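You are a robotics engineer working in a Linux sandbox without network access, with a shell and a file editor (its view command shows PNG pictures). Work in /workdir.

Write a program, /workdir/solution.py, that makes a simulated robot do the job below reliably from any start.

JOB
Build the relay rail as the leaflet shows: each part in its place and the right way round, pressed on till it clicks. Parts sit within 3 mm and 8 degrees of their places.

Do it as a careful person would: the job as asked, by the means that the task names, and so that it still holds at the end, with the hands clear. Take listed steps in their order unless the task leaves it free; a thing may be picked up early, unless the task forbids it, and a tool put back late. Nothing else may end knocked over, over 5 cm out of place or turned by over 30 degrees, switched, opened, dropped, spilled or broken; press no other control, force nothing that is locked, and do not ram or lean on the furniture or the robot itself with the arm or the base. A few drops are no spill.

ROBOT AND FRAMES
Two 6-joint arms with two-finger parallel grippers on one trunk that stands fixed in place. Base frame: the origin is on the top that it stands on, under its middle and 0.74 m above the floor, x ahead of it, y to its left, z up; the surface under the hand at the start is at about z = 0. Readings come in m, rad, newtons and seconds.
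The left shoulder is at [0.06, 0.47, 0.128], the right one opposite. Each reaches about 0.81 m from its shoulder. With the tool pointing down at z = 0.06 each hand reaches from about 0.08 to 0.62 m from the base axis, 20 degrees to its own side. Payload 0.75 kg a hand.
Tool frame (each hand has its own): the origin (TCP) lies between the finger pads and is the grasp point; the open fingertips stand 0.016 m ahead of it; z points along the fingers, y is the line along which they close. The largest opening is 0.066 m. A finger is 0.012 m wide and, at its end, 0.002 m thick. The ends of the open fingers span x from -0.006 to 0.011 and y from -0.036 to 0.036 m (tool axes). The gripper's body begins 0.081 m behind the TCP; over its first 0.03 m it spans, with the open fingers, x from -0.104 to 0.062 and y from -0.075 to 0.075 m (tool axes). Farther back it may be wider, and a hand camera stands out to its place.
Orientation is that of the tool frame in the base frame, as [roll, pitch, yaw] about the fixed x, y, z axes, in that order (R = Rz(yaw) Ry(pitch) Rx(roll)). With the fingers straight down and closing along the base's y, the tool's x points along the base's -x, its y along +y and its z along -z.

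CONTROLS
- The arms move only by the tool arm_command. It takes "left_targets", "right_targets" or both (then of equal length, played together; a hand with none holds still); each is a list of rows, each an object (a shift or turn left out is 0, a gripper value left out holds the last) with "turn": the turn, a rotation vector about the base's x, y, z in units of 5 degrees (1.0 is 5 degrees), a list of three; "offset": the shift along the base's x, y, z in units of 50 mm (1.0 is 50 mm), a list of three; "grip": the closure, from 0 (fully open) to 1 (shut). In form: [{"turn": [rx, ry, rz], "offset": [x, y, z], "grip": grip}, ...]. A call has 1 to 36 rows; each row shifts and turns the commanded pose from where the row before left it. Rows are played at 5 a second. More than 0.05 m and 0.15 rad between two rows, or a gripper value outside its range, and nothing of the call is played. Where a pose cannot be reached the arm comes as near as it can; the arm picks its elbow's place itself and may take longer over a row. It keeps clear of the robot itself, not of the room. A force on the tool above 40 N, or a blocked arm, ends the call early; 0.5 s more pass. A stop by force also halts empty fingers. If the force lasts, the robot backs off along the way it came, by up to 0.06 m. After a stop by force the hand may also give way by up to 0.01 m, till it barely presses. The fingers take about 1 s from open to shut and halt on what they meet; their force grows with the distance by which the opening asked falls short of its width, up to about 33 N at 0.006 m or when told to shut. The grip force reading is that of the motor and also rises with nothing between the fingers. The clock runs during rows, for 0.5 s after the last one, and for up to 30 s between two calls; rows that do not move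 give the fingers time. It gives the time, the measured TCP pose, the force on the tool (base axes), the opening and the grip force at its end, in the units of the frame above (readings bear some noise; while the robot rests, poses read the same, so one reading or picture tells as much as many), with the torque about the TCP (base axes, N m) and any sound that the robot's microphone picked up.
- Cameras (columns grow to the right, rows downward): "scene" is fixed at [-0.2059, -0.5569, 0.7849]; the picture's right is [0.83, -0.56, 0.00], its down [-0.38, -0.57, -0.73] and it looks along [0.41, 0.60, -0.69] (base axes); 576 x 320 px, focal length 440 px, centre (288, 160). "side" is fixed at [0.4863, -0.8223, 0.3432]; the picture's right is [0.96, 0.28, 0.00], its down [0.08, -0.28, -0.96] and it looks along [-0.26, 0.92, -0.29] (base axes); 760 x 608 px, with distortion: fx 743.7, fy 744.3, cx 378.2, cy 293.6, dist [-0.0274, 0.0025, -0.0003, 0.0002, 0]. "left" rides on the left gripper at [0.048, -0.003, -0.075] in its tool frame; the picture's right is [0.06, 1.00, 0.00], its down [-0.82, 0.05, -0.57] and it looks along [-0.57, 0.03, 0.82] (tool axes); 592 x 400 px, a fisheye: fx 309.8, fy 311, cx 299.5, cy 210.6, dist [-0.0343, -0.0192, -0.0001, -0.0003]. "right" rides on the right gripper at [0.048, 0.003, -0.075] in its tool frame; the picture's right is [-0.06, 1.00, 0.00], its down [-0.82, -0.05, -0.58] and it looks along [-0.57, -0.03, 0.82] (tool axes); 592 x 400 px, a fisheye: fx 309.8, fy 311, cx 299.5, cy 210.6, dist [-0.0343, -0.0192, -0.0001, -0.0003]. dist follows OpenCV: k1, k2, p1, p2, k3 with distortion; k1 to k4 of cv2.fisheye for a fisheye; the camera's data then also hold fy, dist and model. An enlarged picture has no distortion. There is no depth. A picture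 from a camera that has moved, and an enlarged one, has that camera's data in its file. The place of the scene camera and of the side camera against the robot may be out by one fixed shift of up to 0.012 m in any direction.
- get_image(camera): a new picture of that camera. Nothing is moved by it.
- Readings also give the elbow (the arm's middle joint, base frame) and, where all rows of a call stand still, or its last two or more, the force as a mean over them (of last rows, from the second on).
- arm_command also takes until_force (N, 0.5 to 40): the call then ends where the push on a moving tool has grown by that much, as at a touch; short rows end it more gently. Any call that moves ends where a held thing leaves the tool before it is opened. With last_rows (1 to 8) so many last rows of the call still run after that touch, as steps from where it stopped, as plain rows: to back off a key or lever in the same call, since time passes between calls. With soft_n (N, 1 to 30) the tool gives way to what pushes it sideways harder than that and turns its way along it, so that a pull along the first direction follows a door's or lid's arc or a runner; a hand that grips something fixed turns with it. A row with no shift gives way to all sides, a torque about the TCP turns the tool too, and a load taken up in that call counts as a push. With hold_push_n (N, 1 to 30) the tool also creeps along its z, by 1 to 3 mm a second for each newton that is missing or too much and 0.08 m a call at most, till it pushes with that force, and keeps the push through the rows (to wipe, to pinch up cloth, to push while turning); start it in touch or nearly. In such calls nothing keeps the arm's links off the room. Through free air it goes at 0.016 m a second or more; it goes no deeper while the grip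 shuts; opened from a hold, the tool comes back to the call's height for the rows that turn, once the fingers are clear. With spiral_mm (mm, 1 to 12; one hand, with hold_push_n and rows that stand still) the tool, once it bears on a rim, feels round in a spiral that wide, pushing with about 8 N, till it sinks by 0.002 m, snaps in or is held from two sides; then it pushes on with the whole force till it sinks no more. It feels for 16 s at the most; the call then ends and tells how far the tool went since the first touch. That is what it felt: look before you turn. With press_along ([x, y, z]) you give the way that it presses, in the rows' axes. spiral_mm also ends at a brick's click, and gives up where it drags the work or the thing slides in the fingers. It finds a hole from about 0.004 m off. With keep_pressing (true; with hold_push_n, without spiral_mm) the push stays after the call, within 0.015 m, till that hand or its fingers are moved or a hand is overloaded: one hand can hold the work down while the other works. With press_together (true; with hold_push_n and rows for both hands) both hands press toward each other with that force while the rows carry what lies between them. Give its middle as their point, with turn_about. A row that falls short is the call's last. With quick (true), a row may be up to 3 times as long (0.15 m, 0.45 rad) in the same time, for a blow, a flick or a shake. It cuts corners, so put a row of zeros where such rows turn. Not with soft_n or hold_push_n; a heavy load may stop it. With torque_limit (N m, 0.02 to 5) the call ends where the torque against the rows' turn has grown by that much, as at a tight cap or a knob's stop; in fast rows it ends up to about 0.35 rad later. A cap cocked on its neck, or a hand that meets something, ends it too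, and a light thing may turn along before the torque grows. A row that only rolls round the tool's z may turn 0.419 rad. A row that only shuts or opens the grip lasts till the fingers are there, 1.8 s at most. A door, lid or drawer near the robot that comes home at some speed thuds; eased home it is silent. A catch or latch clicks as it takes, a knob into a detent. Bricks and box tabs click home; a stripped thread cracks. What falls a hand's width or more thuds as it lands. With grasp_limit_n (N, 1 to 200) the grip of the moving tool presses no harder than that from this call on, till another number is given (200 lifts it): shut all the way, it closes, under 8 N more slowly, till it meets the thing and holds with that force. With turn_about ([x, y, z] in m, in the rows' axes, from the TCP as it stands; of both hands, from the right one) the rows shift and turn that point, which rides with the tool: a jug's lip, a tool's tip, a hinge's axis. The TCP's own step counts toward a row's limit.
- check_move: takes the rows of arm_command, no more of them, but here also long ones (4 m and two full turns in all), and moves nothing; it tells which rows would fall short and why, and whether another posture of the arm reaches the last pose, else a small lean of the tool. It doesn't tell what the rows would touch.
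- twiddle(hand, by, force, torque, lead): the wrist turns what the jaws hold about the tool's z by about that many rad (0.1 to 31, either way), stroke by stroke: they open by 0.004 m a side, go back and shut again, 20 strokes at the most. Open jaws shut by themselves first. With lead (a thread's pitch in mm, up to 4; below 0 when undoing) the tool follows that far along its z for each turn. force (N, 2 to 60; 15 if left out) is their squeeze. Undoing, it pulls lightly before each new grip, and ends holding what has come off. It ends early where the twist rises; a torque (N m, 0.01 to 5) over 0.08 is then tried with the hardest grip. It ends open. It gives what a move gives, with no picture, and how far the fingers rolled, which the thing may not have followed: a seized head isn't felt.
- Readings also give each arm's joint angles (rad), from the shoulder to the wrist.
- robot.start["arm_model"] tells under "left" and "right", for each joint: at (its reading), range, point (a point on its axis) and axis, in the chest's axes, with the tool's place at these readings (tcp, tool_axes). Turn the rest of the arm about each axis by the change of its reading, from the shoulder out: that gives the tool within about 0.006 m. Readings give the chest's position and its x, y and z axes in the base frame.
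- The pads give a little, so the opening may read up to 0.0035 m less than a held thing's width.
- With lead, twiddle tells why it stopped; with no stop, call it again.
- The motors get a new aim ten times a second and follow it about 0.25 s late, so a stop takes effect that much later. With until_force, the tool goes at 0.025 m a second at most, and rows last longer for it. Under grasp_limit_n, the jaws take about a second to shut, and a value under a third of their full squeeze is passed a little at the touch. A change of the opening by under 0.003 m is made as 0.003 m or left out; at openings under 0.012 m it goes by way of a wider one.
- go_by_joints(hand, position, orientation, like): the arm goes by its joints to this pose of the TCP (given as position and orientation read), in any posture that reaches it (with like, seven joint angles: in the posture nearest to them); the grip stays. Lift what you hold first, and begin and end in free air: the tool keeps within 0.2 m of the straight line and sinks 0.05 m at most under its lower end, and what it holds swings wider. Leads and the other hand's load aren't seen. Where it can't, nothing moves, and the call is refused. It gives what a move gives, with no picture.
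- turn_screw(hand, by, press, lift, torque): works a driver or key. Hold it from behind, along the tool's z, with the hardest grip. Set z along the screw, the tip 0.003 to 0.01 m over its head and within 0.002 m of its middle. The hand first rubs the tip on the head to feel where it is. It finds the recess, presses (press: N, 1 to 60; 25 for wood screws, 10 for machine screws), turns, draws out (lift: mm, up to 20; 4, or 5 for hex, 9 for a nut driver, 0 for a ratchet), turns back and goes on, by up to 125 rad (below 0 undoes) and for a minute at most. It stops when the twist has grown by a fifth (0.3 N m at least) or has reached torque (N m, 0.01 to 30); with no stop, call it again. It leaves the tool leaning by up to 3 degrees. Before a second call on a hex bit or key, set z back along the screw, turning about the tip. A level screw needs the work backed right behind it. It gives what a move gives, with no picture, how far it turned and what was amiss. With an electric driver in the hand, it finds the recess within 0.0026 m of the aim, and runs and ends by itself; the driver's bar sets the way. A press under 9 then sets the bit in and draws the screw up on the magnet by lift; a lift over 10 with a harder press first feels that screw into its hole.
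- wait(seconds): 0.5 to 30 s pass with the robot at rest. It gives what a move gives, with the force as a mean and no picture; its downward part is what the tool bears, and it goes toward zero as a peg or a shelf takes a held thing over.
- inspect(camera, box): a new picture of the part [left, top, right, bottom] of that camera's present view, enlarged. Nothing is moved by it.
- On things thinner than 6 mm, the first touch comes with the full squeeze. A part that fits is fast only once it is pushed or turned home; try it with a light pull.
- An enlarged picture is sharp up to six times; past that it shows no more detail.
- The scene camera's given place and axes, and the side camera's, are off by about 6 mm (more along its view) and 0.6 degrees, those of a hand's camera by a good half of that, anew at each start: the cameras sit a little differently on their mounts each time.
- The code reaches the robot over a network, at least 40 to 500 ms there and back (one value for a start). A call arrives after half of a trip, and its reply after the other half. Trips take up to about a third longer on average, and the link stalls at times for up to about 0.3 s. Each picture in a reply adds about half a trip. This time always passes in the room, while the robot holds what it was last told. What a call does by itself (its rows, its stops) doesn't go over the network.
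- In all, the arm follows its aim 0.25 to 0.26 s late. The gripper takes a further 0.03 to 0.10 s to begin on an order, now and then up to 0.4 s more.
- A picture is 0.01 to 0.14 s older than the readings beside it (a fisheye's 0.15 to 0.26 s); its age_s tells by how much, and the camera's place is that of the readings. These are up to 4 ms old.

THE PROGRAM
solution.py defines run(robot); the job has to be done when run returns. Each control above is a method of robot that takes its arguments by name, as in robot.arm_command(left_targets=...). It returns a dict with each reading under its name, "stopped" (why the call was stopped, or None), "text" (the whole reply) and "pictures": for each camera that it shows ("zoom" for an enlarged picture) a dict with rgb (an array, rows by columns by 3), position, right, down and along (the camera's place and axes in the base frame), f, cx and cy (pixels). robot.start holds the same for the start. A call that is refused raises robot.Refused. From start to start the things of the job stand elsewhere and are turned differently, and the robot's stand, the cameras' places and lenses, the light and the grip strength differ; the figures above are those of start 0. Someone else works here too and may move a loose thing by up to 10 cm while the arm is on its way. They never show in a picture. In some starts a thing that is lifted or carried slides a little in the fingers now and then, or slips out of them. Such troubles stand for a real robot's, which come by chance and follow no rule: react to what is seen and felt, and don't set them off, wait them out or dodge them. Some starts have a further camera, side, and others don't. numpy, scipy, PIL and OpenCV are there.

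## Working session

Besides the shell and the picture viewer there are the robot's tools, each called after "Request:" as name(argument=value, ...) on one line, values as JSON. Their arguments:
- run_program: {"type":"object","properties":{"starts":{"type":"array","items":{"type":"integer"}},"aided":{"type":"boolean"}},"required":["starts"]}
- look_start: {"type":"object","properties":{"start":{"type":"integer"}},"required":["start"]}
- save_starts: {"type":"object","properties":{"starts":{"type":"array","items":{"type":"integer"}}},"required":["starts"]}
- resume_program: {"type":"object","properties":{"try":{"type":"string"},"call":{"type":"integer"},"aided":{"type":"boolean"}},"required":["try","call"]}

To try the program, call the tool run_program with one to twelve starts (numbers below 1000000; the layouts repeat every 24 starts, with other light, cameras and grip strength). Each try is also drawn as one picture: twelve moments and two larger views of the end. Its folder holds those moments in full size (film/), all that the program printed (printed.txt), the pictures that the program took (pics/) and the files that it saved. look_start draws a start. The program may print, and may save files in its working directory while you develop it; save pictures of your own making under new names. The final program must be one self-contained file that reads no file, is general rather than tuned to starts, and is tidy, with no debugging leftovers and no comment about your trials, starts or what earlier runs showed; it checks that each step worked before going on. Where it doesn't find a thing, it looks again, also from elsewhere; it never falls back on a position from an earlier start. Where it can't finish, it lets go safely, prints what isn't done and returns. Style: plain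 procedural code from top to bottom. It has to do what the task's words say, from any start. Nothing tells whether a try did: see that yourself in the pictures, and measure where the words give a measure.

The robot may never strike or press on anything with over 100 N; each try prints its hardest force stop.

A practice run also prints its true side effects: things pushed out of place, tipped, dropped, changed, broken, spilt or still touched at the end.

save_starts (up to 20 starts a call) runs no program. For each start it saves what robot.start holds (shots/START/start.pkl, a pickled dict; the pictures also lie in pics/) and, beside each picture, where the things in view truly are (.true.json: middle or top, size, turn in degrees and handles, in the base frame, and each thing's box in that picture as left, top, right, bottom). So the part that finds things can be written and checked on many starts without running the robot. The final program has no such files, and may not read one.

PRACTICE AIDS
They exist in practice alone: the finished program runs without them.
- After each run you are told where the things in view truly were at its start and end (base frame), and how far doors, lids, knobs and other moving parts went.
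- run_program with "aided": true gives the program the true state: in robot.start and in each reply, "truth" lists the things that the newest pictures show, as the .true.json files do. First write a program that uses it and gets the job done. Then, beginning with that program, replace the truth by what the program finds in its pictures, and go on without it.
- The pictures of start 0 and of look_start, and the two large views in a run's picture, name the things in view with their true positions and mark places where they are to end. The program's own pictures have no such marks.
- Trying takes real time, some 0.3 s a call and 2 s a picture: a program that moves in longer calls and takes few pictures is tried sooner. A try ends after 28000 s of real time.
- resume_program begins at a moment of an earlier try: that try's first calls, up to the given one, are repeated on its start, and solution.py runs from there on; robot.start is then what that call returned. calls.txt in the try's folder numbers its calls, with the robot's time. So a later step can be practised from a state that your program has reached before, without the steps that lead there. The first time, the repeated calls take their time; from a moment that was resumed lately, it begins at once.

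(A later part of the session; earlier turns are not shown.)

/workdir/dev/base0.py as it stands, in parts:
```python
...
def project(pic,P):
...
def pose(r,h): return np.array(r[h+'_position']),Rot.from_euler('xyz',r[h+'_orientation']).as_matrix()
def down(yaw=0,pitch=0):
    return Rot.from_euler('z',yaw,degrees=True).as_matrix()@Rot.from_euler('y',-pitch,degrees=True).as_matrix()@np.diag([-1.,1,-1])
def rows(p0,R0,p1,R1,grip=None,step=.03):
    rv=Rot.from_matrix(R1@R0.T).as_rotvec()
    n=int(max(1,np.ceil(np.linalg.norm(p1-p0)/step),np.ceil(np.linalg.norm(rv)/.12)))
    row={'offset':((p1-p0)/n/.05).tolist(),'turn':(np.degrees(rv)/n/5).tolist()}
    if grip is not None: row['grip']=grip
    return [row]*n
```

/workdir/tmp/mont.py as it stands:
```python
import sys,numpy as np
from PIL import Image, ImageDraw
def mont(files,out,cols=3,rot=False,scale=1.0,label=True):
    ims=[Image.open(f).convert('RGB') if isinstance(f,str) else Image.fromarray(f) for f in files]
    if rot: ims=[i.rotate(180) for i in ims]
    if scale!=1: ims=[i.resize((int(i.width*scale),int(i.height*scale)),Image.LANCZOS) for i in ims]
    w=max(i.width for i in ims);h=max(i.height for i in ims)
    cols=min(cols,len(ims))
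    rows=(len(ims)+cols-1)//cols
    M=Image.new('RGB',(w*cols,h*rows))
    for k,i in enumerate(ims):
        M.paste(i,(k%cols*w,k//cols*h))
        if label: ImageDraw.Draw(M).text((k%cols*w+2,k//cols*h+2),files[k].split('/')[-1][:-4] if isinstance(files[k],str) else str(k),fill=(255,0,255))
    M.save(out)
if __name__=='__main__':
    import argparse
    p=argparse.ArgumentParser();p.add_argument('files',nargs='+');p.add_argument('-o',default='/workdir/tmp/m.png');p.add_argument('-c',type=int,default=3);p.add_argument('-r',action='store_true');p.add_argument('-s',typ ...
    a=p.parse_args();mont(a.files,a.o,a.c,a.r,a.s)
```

View /workdir/tmp/m.png

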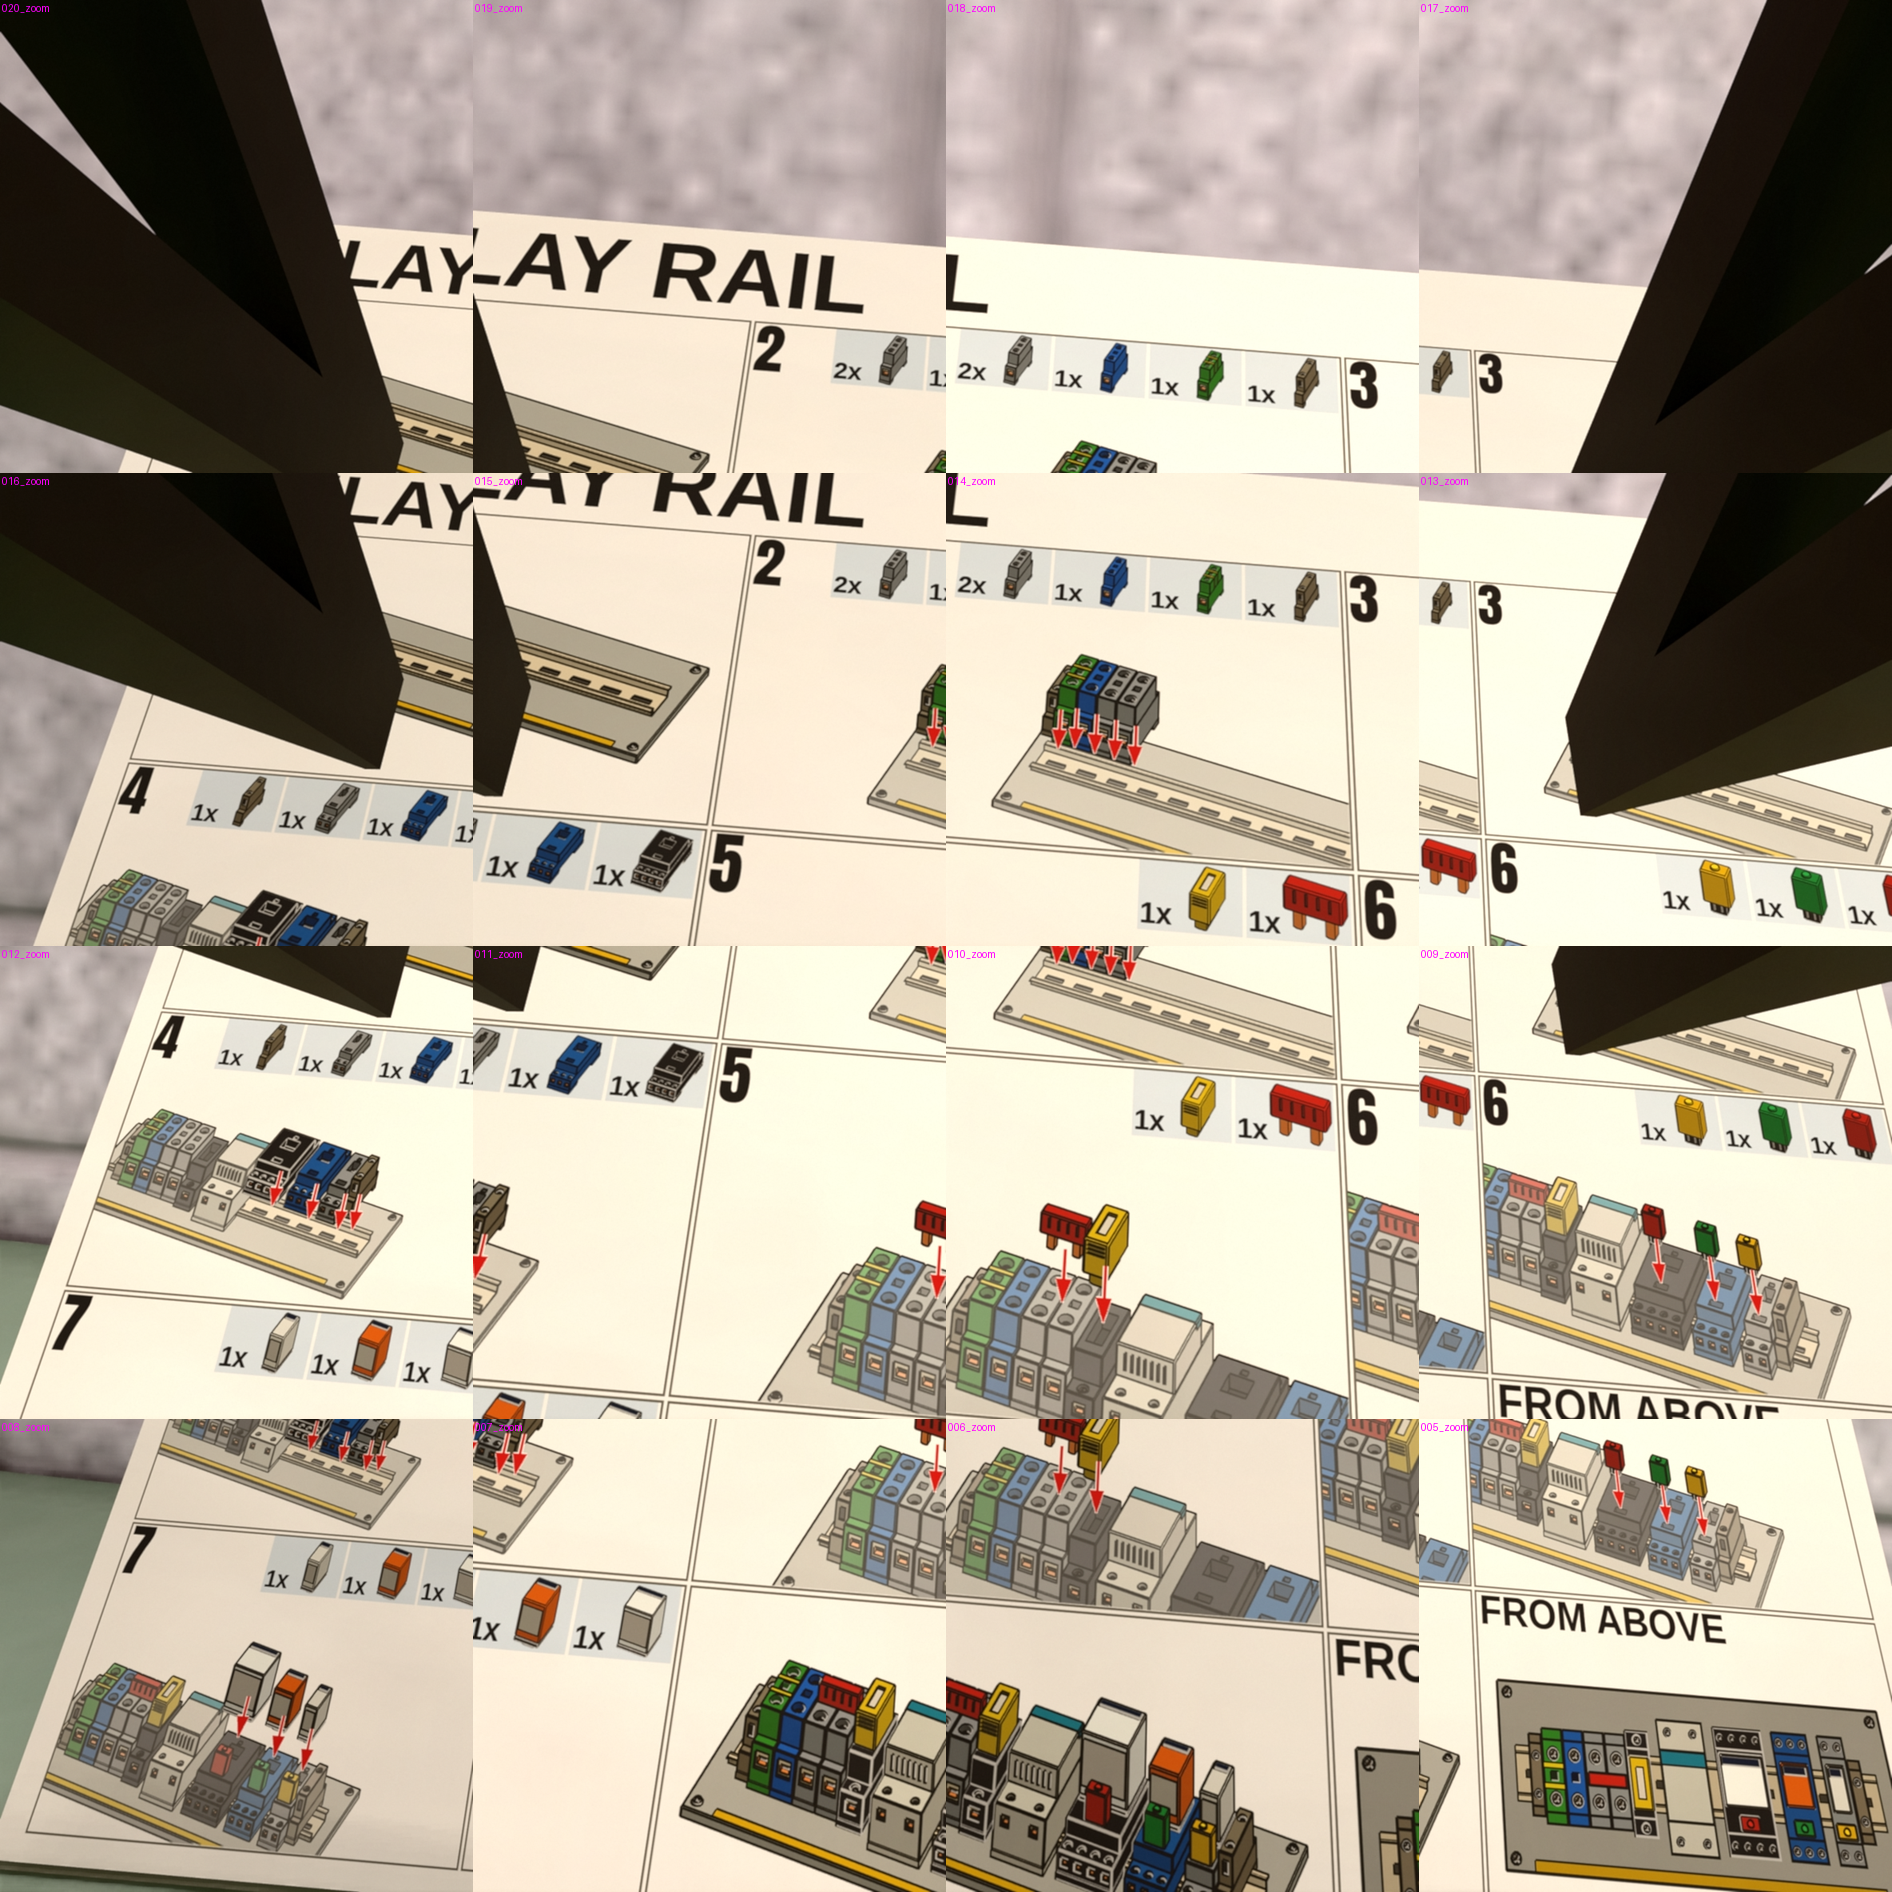

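```bash
cd /workdir; cat dev/base0.py > solution.py; cat >> solution.py <<'E'
def zoom(robot,cam,pic,P,size):
    P=np.array(P,float)
    c=project(pic,P)[0]; d=np.linalg.norm(P-pic['position']); h=pic['f']*size/d/2
    H,W=pic['rgb'].shape[:2]
    box=[max(0,c[0]-h),max(0,c[1]-h),min(W,c[0]+h),min(H,c[1]+h)]
    try: return robot.inspect(camera=cam,box=[int(v) for v in box])['pictures']['zoom']
    except robot.Refused as e: print('refused',e)
def run(robot):
    r=robot.start
    t0=time.time()
    print('T0',t0)
    r=robot.arm_command(right_targets=rows(*pose(r,'right'),np.array([.3,-.5,.3]),down(0,0)))
    r=robot.arm_command(left_targets=rows(*pose(r,'left'),np.array([.33,.02,.25]),down(0,55)))
    robot.inspect(camera='left',box=[130,20,240,100])
    robot.inspect(camera='left',box=[130,20,450,250])
    for y in (.08,0,-.08):
        r=robot.arm_command(left_targets=rows(*pose(r,'left'),np.array([.28,y,.12]),down(0,-20)))
        p=robot.get_image(camera='left')['pictures']['left']
        zoom(robot,'left',p,[.27,y,0],.17)
    print('T',time.time()-t0)
E
```

```text
(no output)
```

Request:
run_program(starts=[0,1,4,5], aided=true)

```text
start 0: the program ran to its end; ended at 13 s after 13 calls; force stops 0; side effects: none; picture: runs/006_start0/film.png
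truly, at the start (base frame, m): end stop middle [0.198, 0.301, 0.021], turned -95.0 degrees; earth terminal middle [0.082, 0.091, 0.008], turned -105.0 degrees; neutral terminal middle [0.334, 0.183, 0.008], turned -103.0 degrees; line terminal middle [0.217, 0.193, 0.008], turned -110.0 degrees; line terminal middle [0.107, 0.254, 0.008], turned 138.0 degrees; fuse terminal middle [0.39, 0.286, 0.009], turned -159.0 degrees; rail power supply middle [0.109, -0.095, 0.018], turned -85.0 degrees; rail socket middle [0.309, -0.258, 0.016], turned 179.0 degrees; rail socket middle [0.217, -0.243, 0.016], turned 105.0 degrees; rail socket middle [0.36, -0.354, 0.01], turned -90.0 degrees; end stop middle [0.38, 0.389, 0.021], turned -69.0 degrees; terminal bridge middle [0.189, -0.017, 0.005], turned -104.0 degrees; fuse carrier middle [0.311, 0.047, 0.016], turned 91.0 degrees; lamp module middle [0.363, 0.048, 0.005], turned 107.0 degrees; lamp module middle [0.243, 0.055, 0.013], turned -36.0 degrees; lamp module middle [0.278, -0.06, 0.014], turned 1.0 degrees
truly, at the end (base frame, m): end stop middle [0.198, 0.301, 0.021], turned -95.0 degrees; earth terminal middle [0.082, 0.091, 0.008], turned -105.0 degrees; neutral terminal middle [0.334, 0.183, 0.008], turned -103.0 degrees; line terminal middle [0.217, 0.193, 0.008], turned -110.0 degrees; line terminal middle [0.107, 0.254, 0.008], turned 138.0 degrees; fuse terminal middle [0.39, 0.286, 0.009], turned -159.0 degrees; rail power supply middle [0.109, -0.095, 0.018], turned -85.0 degrees; rail socket middle [0.309, -0.258, 0.016], turned 179.0 degrees; rail socket middle [0.217, -0.243, 0.016], turned 105.0 degrees; rail socket middle [0.36, -0.354, 0.01], turned -90.0 degrees; end stop middle [0.38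, 0.389, 0.021], turned -69.0 degrees; terminal bridge middle [0.189, -0.017, 0.005], turned -104.0 degrees; fuse carrier middle [0.311, 0.047, 0.016], turned 91.0 degrees; lamp module middle [0.363, 0.048, 0.005], turned 107.0 degrees; lamp module middle [0.243, 0.055, 0.013], turned -36.0 degrees; lamp module middle [0.278, -0.06, 0.014], turned 1.0 degrees
T0 1798964007.8493843
T 10.194711208343506

start 1: the program ran to its end; ended at 12 s after 13 calls; force stops 0; side effects: none; picture: runs/006_start1/film.png
truly, at the start (base frame, m): end stop middle [0.352, 0.197, 0.021], turned -85.0 degrees; earth terminal middle [0.464, 0.346, 0.008], turned 5.0 degrees; neutral terminal middle [0.101, 0.32, 0.008], turned -36.0 degrees; line terminal middle [0.145, 0.21, 0.008], turned 146.0 degrees; line terminal middle [0.346, 0.407, 0.008], turned -80.0 degrees; fuse terminal middle [0.227, 0.408, 0.009], turned 67.0 degrees; rail power supply middle [0.167, -0.104, 0.018], turned -159.0 degrees; rail socket middle [0.28, -0.243, 0.016], turned 78.0 degrees; rail socket middle [0.152, -0.271, 0.016], turned 124.0 degrees; rail socket middle [0.365, -0.337, 0.01], turned -74.0 degrees; end stop middle [0.247, 0.293, 0.021], turned -67.0 degrees; terminal bridge middle [0.338, 0.316, 0.005], turned 51.0 degrees; fuse carrier middle [0.479, 0.272, 0.008], turned -149.0 degrees; lamp module middle [0.117, 0.059, 0.005], turned 37.0 degrees; lamp module middle [0.311, -0.109, 0.013], turned 99.0 degrees; lamp module middle [0.361, 0.057, 0.005], turned 138.0 degrees
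truly, at the end (base frame, m): end stop middle [0.352, 0.197, 0.021], turned -85.0 degrees; earth terminal middle [0.464, 0.346, 0.008], turned 5.0 degrees; neutral terminal middle [0.101, 0.32, 0.008], turned -36.0 degrees; line terminal middle [0.145, 0.21, 0.008], turned 146.0 degrees; line terminal middle [0.346, 0.407, 0.008], turned -80.0 degrees; fuse terminal middle [0.227, 0.408, 0.009], turned 67.0 degrees; rail power supply middle [0.167, -0.104, 0.018], turned -159.0 degrees; rail socket middle [0.28, -0.243, 0.016], turned 78.0 degrees; rail socket middle [0.152, -0.271, 0.016], turned 124.0 degrees; rail socket middle [0.365, -0.337, 0.01], turned -74.0 degrees; end stop middle [0.247, 0.293, 0.021], turned -67.0 degrees; terminal bridge middle [0.338, 0.316, 0.005], turned 51.0 degrees; fuse carrier middle [0.479, 0.272, 0.008], turned -149.0 degrees; lamp module middle [0.117, 0.059, 0.005], turned 37.0 degrees; lamp module middle [0.311, -0.109, 0.013], turned 99.0 degrees; lamp module middle [0.361, 0.057, 0.005], turned 138.0 degrees
T0 1798964007.3110952
T 10.081283807754517

start 4: the program ran to its end; ended at 13 s after 13 calls; force stops 0; side effects: none; picture: runs/006_start4/film.png
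truly, at the start (base frame, m): end stop middle [0.308, 0.234, 0.021], turned -79.0 degrees; earth terminal middle [0.146, 0.004, 0.008], turned -93.0 degrees; neutral terminal middle [0.076, 0.209, 0.008], turned -35.0 degrees; line terminal middle [0.445, 0.263, 0.008], turned 77.0 degrees; line terminal middle [0.433, 0.352, 0.008], turned 109.0 degrees; fuse terminal middle [0.12, 0.327, 0.009], turned -82.0 degrees; rail power supply middle [0.075, -0.196, 0.018], turned 163.0 degrees; rail socket middle [0.458, -0.353, 0.016], turned -125.0 degrees; rail socket middle [0.271, -0.348, 0.016], turned 127.0 degrees; rail socket middle [0.186, -0.259, 0.01], turned -66.0 degrees; end stop middle [0.292, 0.333, 0.021], turned -106.0 degrees; terminal bridge middle [0.216, 0.295, 0.005], turned -55.0 degrees; fuse carrier middle [0.36, 0.134, 0.008], turned 178.0 degrees; lamp module middle [0.371, 0.232, 0.005], turned 11.0 degrees; lamp module middle [0.345, -0.213, 0.005], turned 30.0 degrees; lamp module middle [0.095, -0.056, 0.005], turned 93.0 degrees
truly, at the end (base frame, m): end stop middle [0.308, 0.234, 0.021], turned -79.0 degrees; earth terminal middle [0.146, 0.004, 0.008], turned -93.0 degrees; neutral terminal middle [0.076, 0.209, 0.008], turned -35.0 degrees; line terminal middle [0.445, 0.263, 0.008], turned 77.0 degrees; line terminal middle [0.433, 0.352, 0.008], turned 109.0 degrees; fuse terminal middle [0.12, 0.327, 0.009], turned -82.0 degrees; rail power supply middle [0.075, -0.196, 0.018], turned 163.0 degrees; rail socket middle [0.458, -0.353, 0.016], turned -125.0 degrees; rail socket middle [0.271, -0.348, 0.016], turned 127.0 degrees; rail socket middle [0.186, -0.259, 0.01], turned -66.0 degrees; end stop middle [0.292, 0.333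, 0.021], turned -106.0 degrees; terminal bridge middle [0.216, 0.295, 0.005], turned -55.0 degrees; fuse carrier middle [0.36, 0.134, 0.008], turned 178.0 degrees; lamp module middle [0.371, 0.232, 0.005], turned 11.0 degrees; lamp module middle [0.345, -0.213, 0.005], turned 30.0 degrees; lamp module middle [0.095, -0.056, 0.005], turned 93.0 degrees
T0 1798964008.0567214
T 10.356379508972168

start 5: the program ran to its end; ended at 11 s after 13 calls; force stops 0; side effects: none; picture: runs/006_start5/film.png
truly, at the start (base frame, m): end stop middle [0.207, 0.313, 0.021], turned -58.0 degrees; earth terminal middle [0.359, 0.253, 0.008], turned 140.0 degrees; neutral terminal middle [0.502, 0.278, 0.008], turned 91.0 degrees; line terminal middle [0.35, 0.179, 0.028], turned 79.0 degrees; line terminal middle [0.23, 0.424, 0.008], turned -127.0 degrees; fuse terminal middle [0.147, 0.043, 0.009], turned -9.0 degrees; rail power supply middle [0.126, -0.074, 0.018], turned -71.0 degrees; rail socket middle [0.362, -0.321, 0.016], turned 17.0 degrees; rail socket middle [0.086, -0.318, 0.016], turned -38.0 degrees; rail socket middle [0.198, -0.195, 0.01], turned -79.0 degrees; end stop middle [0.324, 0.342, 0.021], turned -106.0 degrees; terminal bridge middle [0.452, 0.361, 0.005], turned 86.0 degrees; fuse carrier middle [0.375, 0.417, 0.008], turned 124.0 degrees; lamp module middle [0.246, -0.078, 0.013], turned -27.0 degrees; lamp module middle [0.272, 0.221, 0.005], turned 31.0 degrees; lamp module middle [0.363, 0.088, 0.005], turned 175.0 degrees
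truly, at the end (base frame, m): end stop middle [0.207, 0.313, 0.021], turned -58.0 degrees; earth terminal middle [0.359, 0.253, 0.008], turned 140.0 degrees; neutral terminal middle [0.502, 0.278, 0.008], turned 91.0 degrees; line terminal middle [0.35, 0.179, 0.028], turned 79.0 degrees; line terminal middle [0.23, 0.424, 0.008], turned -127.0 degrees; fuse terminal middle [0.147, 0.043, 0.009], turned -9.0 degrees; rail power supply middle [0.126, -0.074, 0.018], turned -71.0 degrees; rail socket middle [0.362, -0.321, 0.016], turned 17.0 degrees; rail socket middle [0.086, -0.318, 0.016], turned -38.0 degrees; rail socket middle [0.198, -0.195, 0.01], turned -79.0 degrees; end stop middle [0.324, 0.342, 0.021], turned -106.0 degrees; terminal bridge middle [0.452, 0.361, 0.005], turned 86.0 degrees; fuse carrier middle [0.375, 0.417, 0.008], turned 124.0 degrees; lamp module middle [0.246, -0.078, 0.013], turned -27.0 degrees; lamp module middle [0.272, 0.221, 0.005], turned 31.0 degrees; lamp module middle [0.363, 0.088, 0.005], turned 175.0 degrees
T0 1798964008.138095
T 9.555943012237549
```

```bash
cd /workdir; ls runs/006_start1/pics/*.png; python3 tmp/mont.py runs/006_start{0,1,4,5}/pics/004_zoom.png $(ls runs/006_start4/pics/*zoom.png | tail -4) -r -c 4 -s 0.8
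```

```text
runs/006_start1/pics/000_left.png
runs/006_start1/pics/000_right.png
runs/006_start1/pics/000_scene.png
runs/006_start1/pics/000_side.png
runs/006_start1/pics/004_zoom.png
runs/006_start1/pics/005_zoom.png
runs/006_start1/pics/007_left.png
runs/006_start1/pics/008_zoom.png
runs/006_start1/pics/010_left.png
runs/006_start1/pics/011_zoom.png
runs/006_start1/pics/014_left.png
runs/006_start1/pics/015_zoom.pngTraceback (most recent call last):
  File "/workdir/tmp/mont.py", line 18, in <module>
    a=p.parse_args();mont(a.files,a.o,a.c,a.r,a.s)
                     ~~~~^^^^^^^^^^^^^^^^^^^^^^^^^
  File "/workdir/tmp/mont.py", line 4, in mont
    ims=[Image.open(f).convert('RGB') if isinstance(f,str) else Image.fromarray(f) for f in files]
         ~~~~~~~~~~^^^
    fp = builtins.open(filename, "rb")
FileNotFoundError: [Errno 2] No such file or directory: 'runs/006_start5/pics/004_zoom.png'
```

View /workdir/tmp/m.png

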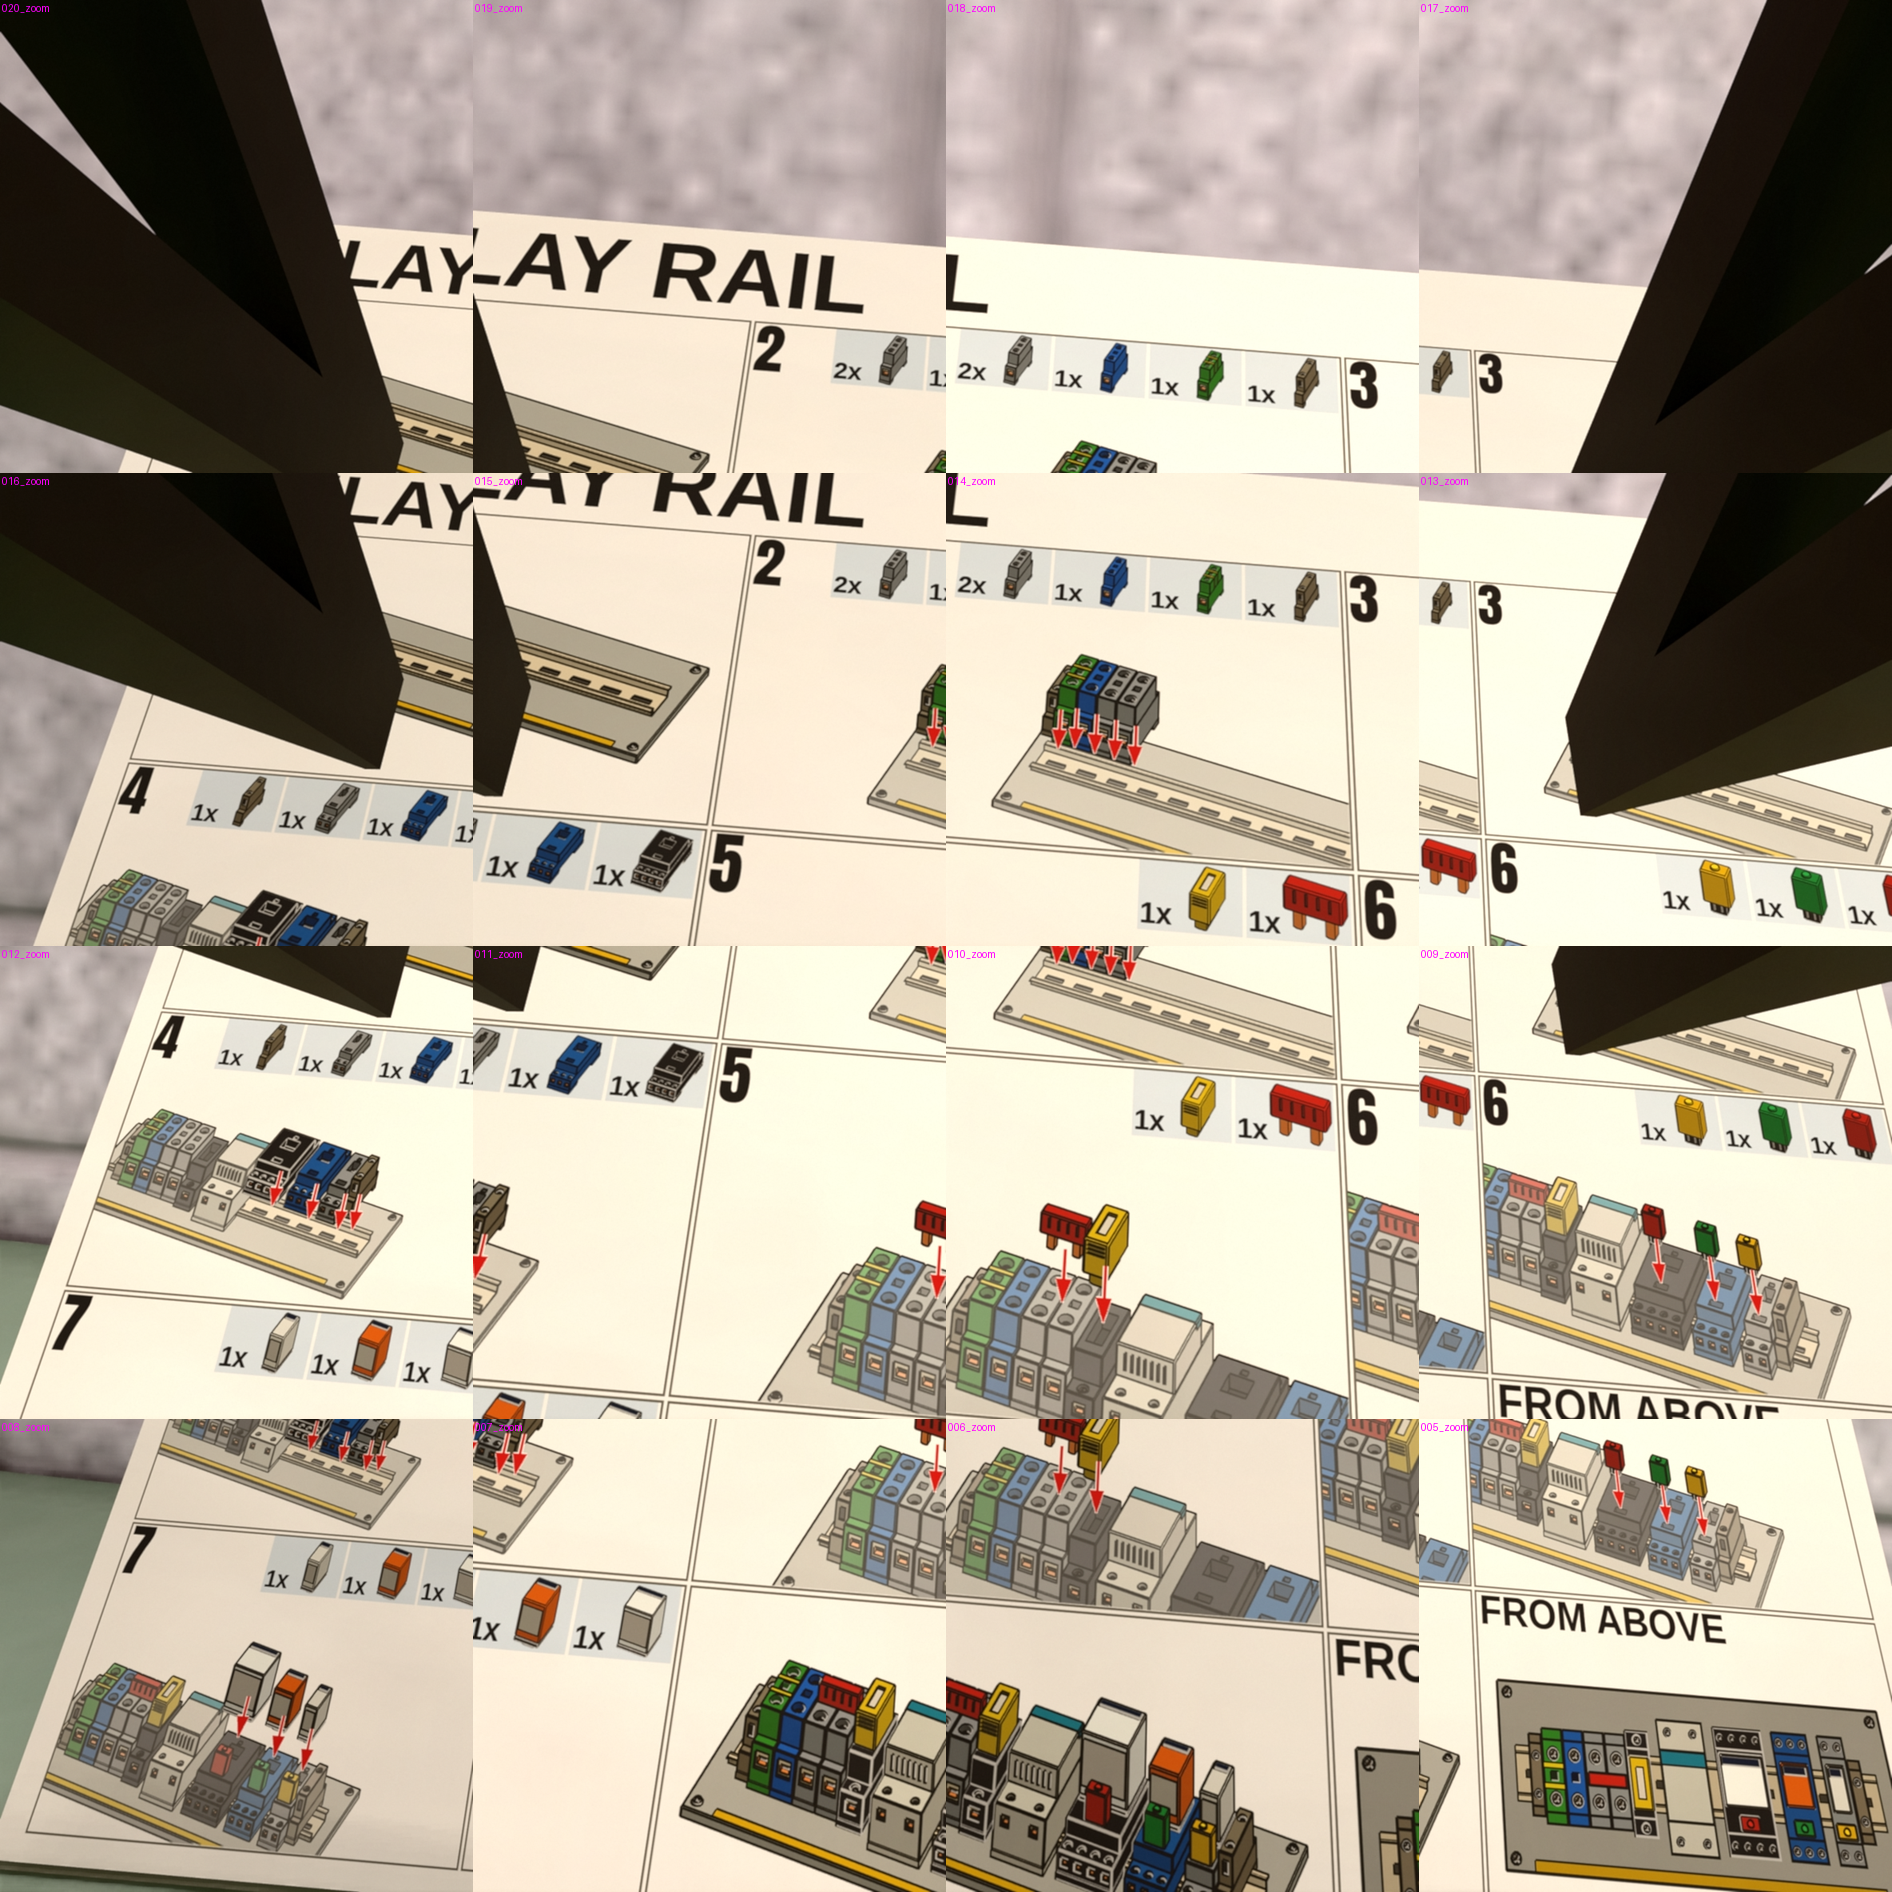

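```bash
cd /workdir; rm tmp/m.png; F=""; for s in 0 1 4 5; do F="$F $(ls runs/006_start$s/pics/*zoom.png | head -1)"; done; python3 tmp/mont.py $F $(ls runs/006_start4/pics/*zoom.png | tail -4) -r -c 4 -s 0.8
```

```text
(no output)
```

View /workdir/tmp/m.png

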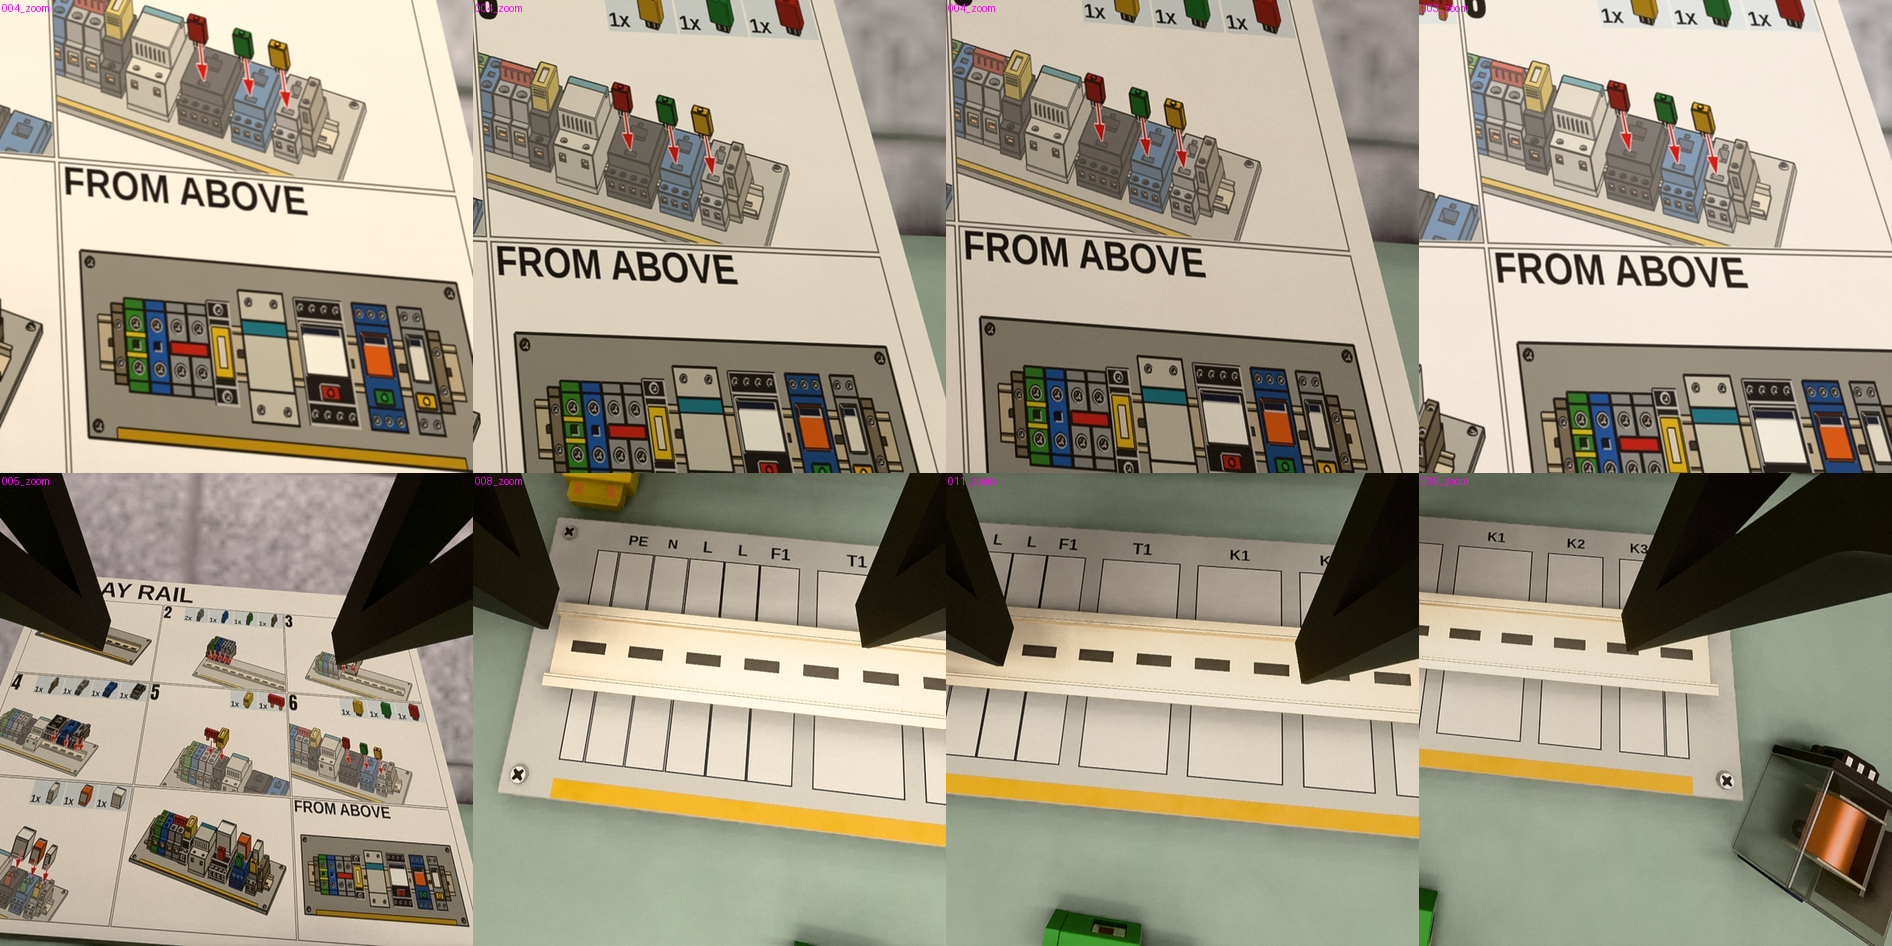

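```bash
cd /workdir; cat >> dev/base0.py <<'E'
def zoom(robot,cam,pic,P,size):
    P=np.array(P,float)
    c=project(pic,P)[0]; d=np.linalg.norm(P-pic['position']); h=pic['f']*size/d/2
    H,W=pic['rgb'].shape[:2]
    box=[max(0,c[0]-h),max(0,c[1]-h),min(W,c[0]+h),min(H,c[1]+h)]
    try: return robot.inspect(camera=cam,box=[int(v) for v in box])['pictures']['zoom']
    except robot.Refused as e: print('refused',e)
E
cat dev/base0.py > solution.py; cat >> solution.py <<'E'
import os
def run(robot):
    r=robot.start
    print(os.getcwd(), os.cpu_count(), os.path.exists('/workdir/dev/base0.py'))
    r=robot.arm_command(right_targets=rows(*pose(r,'right'),np.array([.25,-.65,.33]),down(0,0)))
    r=robot.arm_command(left_targets=rows(*pose(r,'left'),np.array([.28,.5,.33]),down(0,0)))
    g=robot.get_image(camera='side');p=g['pictures']['side']
    out=[]
    for t in g['truth']:
        out.append((t,zoom(robot,'side',p,t['centre'],.12)))
    tiles=[]
    for x in (.27,.35,.43):
        for y in (.03,-.05,-.13,-.21,-.29):
            tiles.append(zoom(robot,'side',p,[x,y,0.015],.16))
    pickle.dump((p,out,tiles),open('zooms.pkl','wb'))
    t=time.process_time();a=np.random.rand(1000,1000);b=a@a;c=cv2.GaussianBlur(a,(0,0),5);s=sum(i*i for i in range(2000000));print('cpu',time.process_time()-t)
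E
```

```text
(no output)
```

Request:
run_program(starts=[0,3,4,7], aided=true)

```text
start 0: the program ran to its end; ended at 14 s after 34 calls; force stops 0; side effects: none; picture: runs/007_start0/film.png
truly, at the start (base frame, m): end stop middle [0.198, 0.301, 0.021], turned -95.0 degrees; earth terminal middle [0.082, 0.091, 0.008], turned -105.0 degrees; neutral terminal middle [0.334, 0.183, 0.008], turned -103.0 degrees; line terminal middle [0.217, 0.193, 0.008], turned -110.0 degrees; line terminal middle [0.107, 0.254, 0.008], turned 138.0 degrees; fuse terminal middle [0.39, 0.286, 0.009], turned -159.0 degrees; rail power supply middle [0.109, -0.095, 0.018], turned -85.0 degrees; rail socket middle [0.309, -0.258, 0.016], turned 179.0 degrees; rail socket middle [0.217, -0.243, 0.016], turned 105.0 degrees; rail socket middle [0.36, -0.354, 0.01], turned -90.0 degrees; end stop middle [0.38, 0.389, 0.021], turned -69.0 degrees; terminal bridge middle [0.189, -0.017, 0.005], turned -104.0 degrees; fuse carrier middle [0.311, 0.047, 0.016], turned 91.0 degrees; lamp module middle [0.363, 0.048, 0.005], turned 107.0 degrees; lamp module middle [0.243, 0.055, 0.013], turned -36.0 degrees; lamp module middle [0.278, -0.06, 0.014], turned 1.0 degrees
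truly, at the end (base frame, m): end stop middle [0.198, 0.301, 0.021], turned -95.0 degrees; earth terminal middle [0.082, 0.091, 0.008], turned -105.0 degrees; neutral terminal middle [0.334, 0.183, 0.008], turned -103.0 degrees; line terminal middle [0.217, 0.193, 0.008], turned -110.0 degrees; line terminal middle [0.107, 0.254, 0.008], turned 138.0 degrees; fuse terminal middle [0.39, 0.286, 0.009], turned -159.0 degrees; rail power supply middle [0.109, -0.095, 0.018], turned -85.0 degrees; rail socket middle [0.309, -0.258, 0.016], turned 179.0 degrees; rail socket middle [0.217, -0.243, 0.016], turned 105.0 degrees; rail socket middle [0.36, -0.354, 0.01], turned -90.0 degrees; end stop middle [0.38, 0.389, 0.021], turned -69.0 degrees; terminal bridge middle [0.189, -0.017, 0.005], turned -104.0 degrees; fuse carrier middle [0.311, 0.047, 0.016], turned 91.0 degrees; lamp module middle [0.363, 0.048, 0.005], turned 107.0 degrees; lamp module middle [0.243, 0.055, 0.013], turned -36.0 degrees; lamp module middle [0.278, -0.06, 0.014], turned 1.0 degrees
/workdir/runs/007_start0 2 True
cpu 0.15435559900000007

start 3: the program ran to its end; ended at 12 s after 34 calls; force stops 0; side effects: none; picture: runs/007_start3/film.png
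truly, at the start (base frame, m): end stop middle [0.326, 0.256, 0.021], turned -78.0 degrees; earth terminal middle [0.166, 0.334, 0.008], turned 106.0 degrees; neutral terminal middle [0.418, 0.262, 0.008], turned -129.0 degrees; line terminal middle [0.047, 0.206, 0.008], turned 160.0 degrees; line terminal middle [0.28, 0.425, 0.008], turned 119.0 degrees; fuse terminal middle [0.143, 0.166, 0.009], turned 158.0 degrees; rail power supply middle [0.117, 0.056, 0.018], turned 144.0 degrees; rail socket middle [0.481, -0.324, 0.016], turned 6.0 degrees; rail socket middle [0.22, -0.215, 0.016], turned -112.0 degrees; rail socket middle [0.252, -0.336, 0.01], turned 61.0 degrees; end stop middle [0.335, 0.327, 0.021], turned -104.0 degrees; terminal bridge middle [0.268, 0.331, 0.005], turned -117.0 degrees; fuse carrier middle [0.367, 0.47, 0.008], turned -101.0 degrees; lamp module middle [0.369, -0.226, 0.005], turned -147.0 degrees; lamp module middle [0.271, -0.091, 0.014], turned -4.0 degrees; lamp module middle [0.334, 0.199, 0.005], turned 125.0 degrees
truly, at the end (base frame, m): end stop middle [0.326, 0.256, 0.021], turned -78.0 degrees; earth terminal middle [0.166, 0.334, 0.008], turned 106.0 degrees; neutral terminal middle [0.418, 0.262, 0.008], turned -129.0 degrees; line terminal middle [0.047, 0.206, 0.008], turned 160.0 degrees; line terminal middle [0.28, 0.425, 0.008], turned 119.0 degrees; fuse terminal middle [0.143, 0.166, 0.009], turned 158.0 degrees; rail power supply middle [0.117, 0.056, 0.018], turned 144.0 degrees; rail socket middle [0.481, -0.324, 0.016], turned 6.0 degrees; rail socket middle [0.22, -0.215, 0.016], turned -112.0 degrees; rail socket middle [0.252, -0.336, 0.01], turned 61.0 degrees; end stop middle [0.335, 0.327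, 0.021], turned -104.0 degrees; terminal bridge middle [0.268, 0.331, 0.005], turned -117.0 degrees; fuse carrier middle [0.367, 0.47, 0.008], turned -101.0 degrees; lamp module middle [0.369, -0.226, 0.005], turned -147.0 degrees; lamp module middle [0.271, -0.091, 0.014], turned -4.0 degrees; lamp module middle [0.334, 0.199, 0.005], turned 125.0 degrees
/workdir/runs/007_start3 2 True
cpu 0.15364759800000005

start 4: the program ran to its end; ended at 14 s after 34 calls; force stops 0; side effects: none; picture: runs/007_start4/film.png
truly, at the start (base frame, m): end stop middle [0.308, 0.234, 0.021], turned -79.0 degrees; earth terminal middle [0.146, 0.004, 0.008], turned -93.0 degrees; neutral terminal middle [0.076, 0.209, 0.008], turned -35.0 degrees; line terminal middle [0.445, 0.263, 0.008], turned 77.0 degrees; line terminal middle [0.433, 0.352, 0.008], turned 109.0 degrees; fuse terminal middle [0.12, 0.327, 0.009], turned -82.0 degrees; rail power supply middle [0.075, -0.196, 0.018], turned 163.0 degrees; rail socket middle [0.458, -0.353, 0.016], turned -125.0 degrees; rail socket middle [0.271, -0.348, 0.016], turned 127.0 degrees; rail socket middle [0.186, -0.259, 0.01], turned -66.0 degrees; end stop middle [0.292, 0.333, 0.021], turned -106.0 degrees; terminal bridge middle [0.216, 0.295, 0.005], turned -55.0 degrees; fuse carrier middle [0.36, 0.134, 0.008], turned 178.0 degrees; lamp module middle [0.371, 0.232, 0.005], turned 11.0 degrees; lamp module middle [0.345, -0.213, 0.005], turned 30.0 degrees; lamp module middle [0.095, -0.056, 0.005], turned 93.0 degrees
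truly, at the end (base frame, m): end stop middle [0.308, 0.234, 0.021], turned -79.0 degrees; earth terminal middle [0.146, 0.004, 0.008], turned -93.0 degrees; neutral terminal middle [0.076, 0.209, 0.008], turned -35.0 degrees; line terminal middle [0.445, 0.263, 0.008], turned 77.0 degrees; line terminal middle [0.433, 0.352, 0.008], turned 109.0 degrees; fuse terminal middle [0.12, 0.327, 0.009], turned -82.0 degrees; rail power supply middle [0.075, -0.196, 0.018], turned 163.0 degrees; rail socket middle [0.458, -0.353, 0.016], turned -125.0 degrees; rail socket middle [0.271, -0.348, 0.016], turned 127.0 degrees; rail socket middle [0.186, -0.259, 0.01], turned -66.0 degrees; end stop middle [0.292, 0.333, 0.021], turned -106.0 degrees; terminal bridge middle [0.216, 0.295, 0.005], turned -55.0 degrees; fuse carrier middle [0.36, 0.134, 0.008], turned 178.0 degrees; lamp module middle [0.371, 0.232, 0.005], turned 11.0 degrees; lamp module middle [0.345, -0.213, 0.005], turned 30.0 degrees; lamp module middle [0.095, -0.056, 0.005], turned 93.0 degrees
/workdir/runs/007_start4 2 True
cpu 0.14869009300000002

start 7: the program ran to its end; ended at 16 s after 34 calls; force stops 0; side effects: none; picture: runs/007_start7/film.png
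truly, at the start (base frame, m): end stop middle [0.192, 0.344, 0.021], turned -59.0 degrees; earth terminal middle [0.102, -0.017, 0.008], turned -173.0 degrees; neutral terminal middle [0.296, 0.24, 0.008], turned 130.0 degrees; line terminal middle [0.21, 0.251, 0.008], turned -108.0 degrees; line terminal middle [0.052, 0.108, 0.008], turned -23.0 degrees; fuse terminal middle [0.396, 0.275, 0.009], turned 72.0 degrees; rail power supply middle [0.254, -0.237, 0.018], turned -82.0 degrees; rail socket middle [0.217, -0.352, 0.016], turned 21.0 degrees; rail socket middle [0.415, -0.332, 0.016], turned -37.0 degrees; rail socket middle [0.078, -0.123, 0.01], turned 78.0 degrees; end stop middle [0.364, 0.356, 0.021], turned -90.0 degrees; terminal bridge middle [0.126, 0.103, 0.005], turned 69.0 degrees; fuse carrier middle [0.31, -0.001, 0.008], turned -85.0 degrees; lamp module middle [0.316, -0.322, 0.005], turned 61.0 degrees; lamp module middle [0.277, 0.349, 0.005], turned 69.0 degrees; lamp module middle [0.121, 0.163, 0.005], turned 42.0 degrees
truly, at the end (base frame, m): end stop middle [0.192, 0.344, 0.021], turned -59.0 degrees; earth terminal middle [0.102, -0.017, 0.008], turned -173.0 degrees; neutral terminal middle [0.296, 0.24, 0.008], turned 130.0 degrees; line terminal middle [0.21, 0.251, 0.008], turned -108.0 degrees; line terminal middle [0.052, 0.108, 0.008], turned -23.0 degrees; fuse terminal middle [0.396, 0.275, 0.009], turned 72.0 degrees; rail power supply middle [0.254, -0.237, 0.018], turned -82.0 degrees; rail socket middle [0.217, -0.352, 0.016], turned 21.0 degrees; rail socket middle [0.415, -0.332, 0.016], turned -37.0 degrees; rail socket middle [0.078, -0.123, 0.01], turned 78.0 degrees; end stop middle [0.364, 0.356,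 0.021], turned -90.0 degrees; terminal bridge middle [0.126, 0.103, 0.005], turned 69.0 degrees; fuse carrier middle [0.31, -0.001, 0.008], turned -85.0 degrees; lamp module middle [0.316, -0.322, 0.005], turned 61.0 degrees; lamp module middle [0.277, 0.349, 0.005], turned 69.0 degrees; lamp module middle [0.121, 0.163, 0.005], turned 42.0 degrees
/workdir/runs/007_start7 2 True
cpu 0.1382708960000001
```

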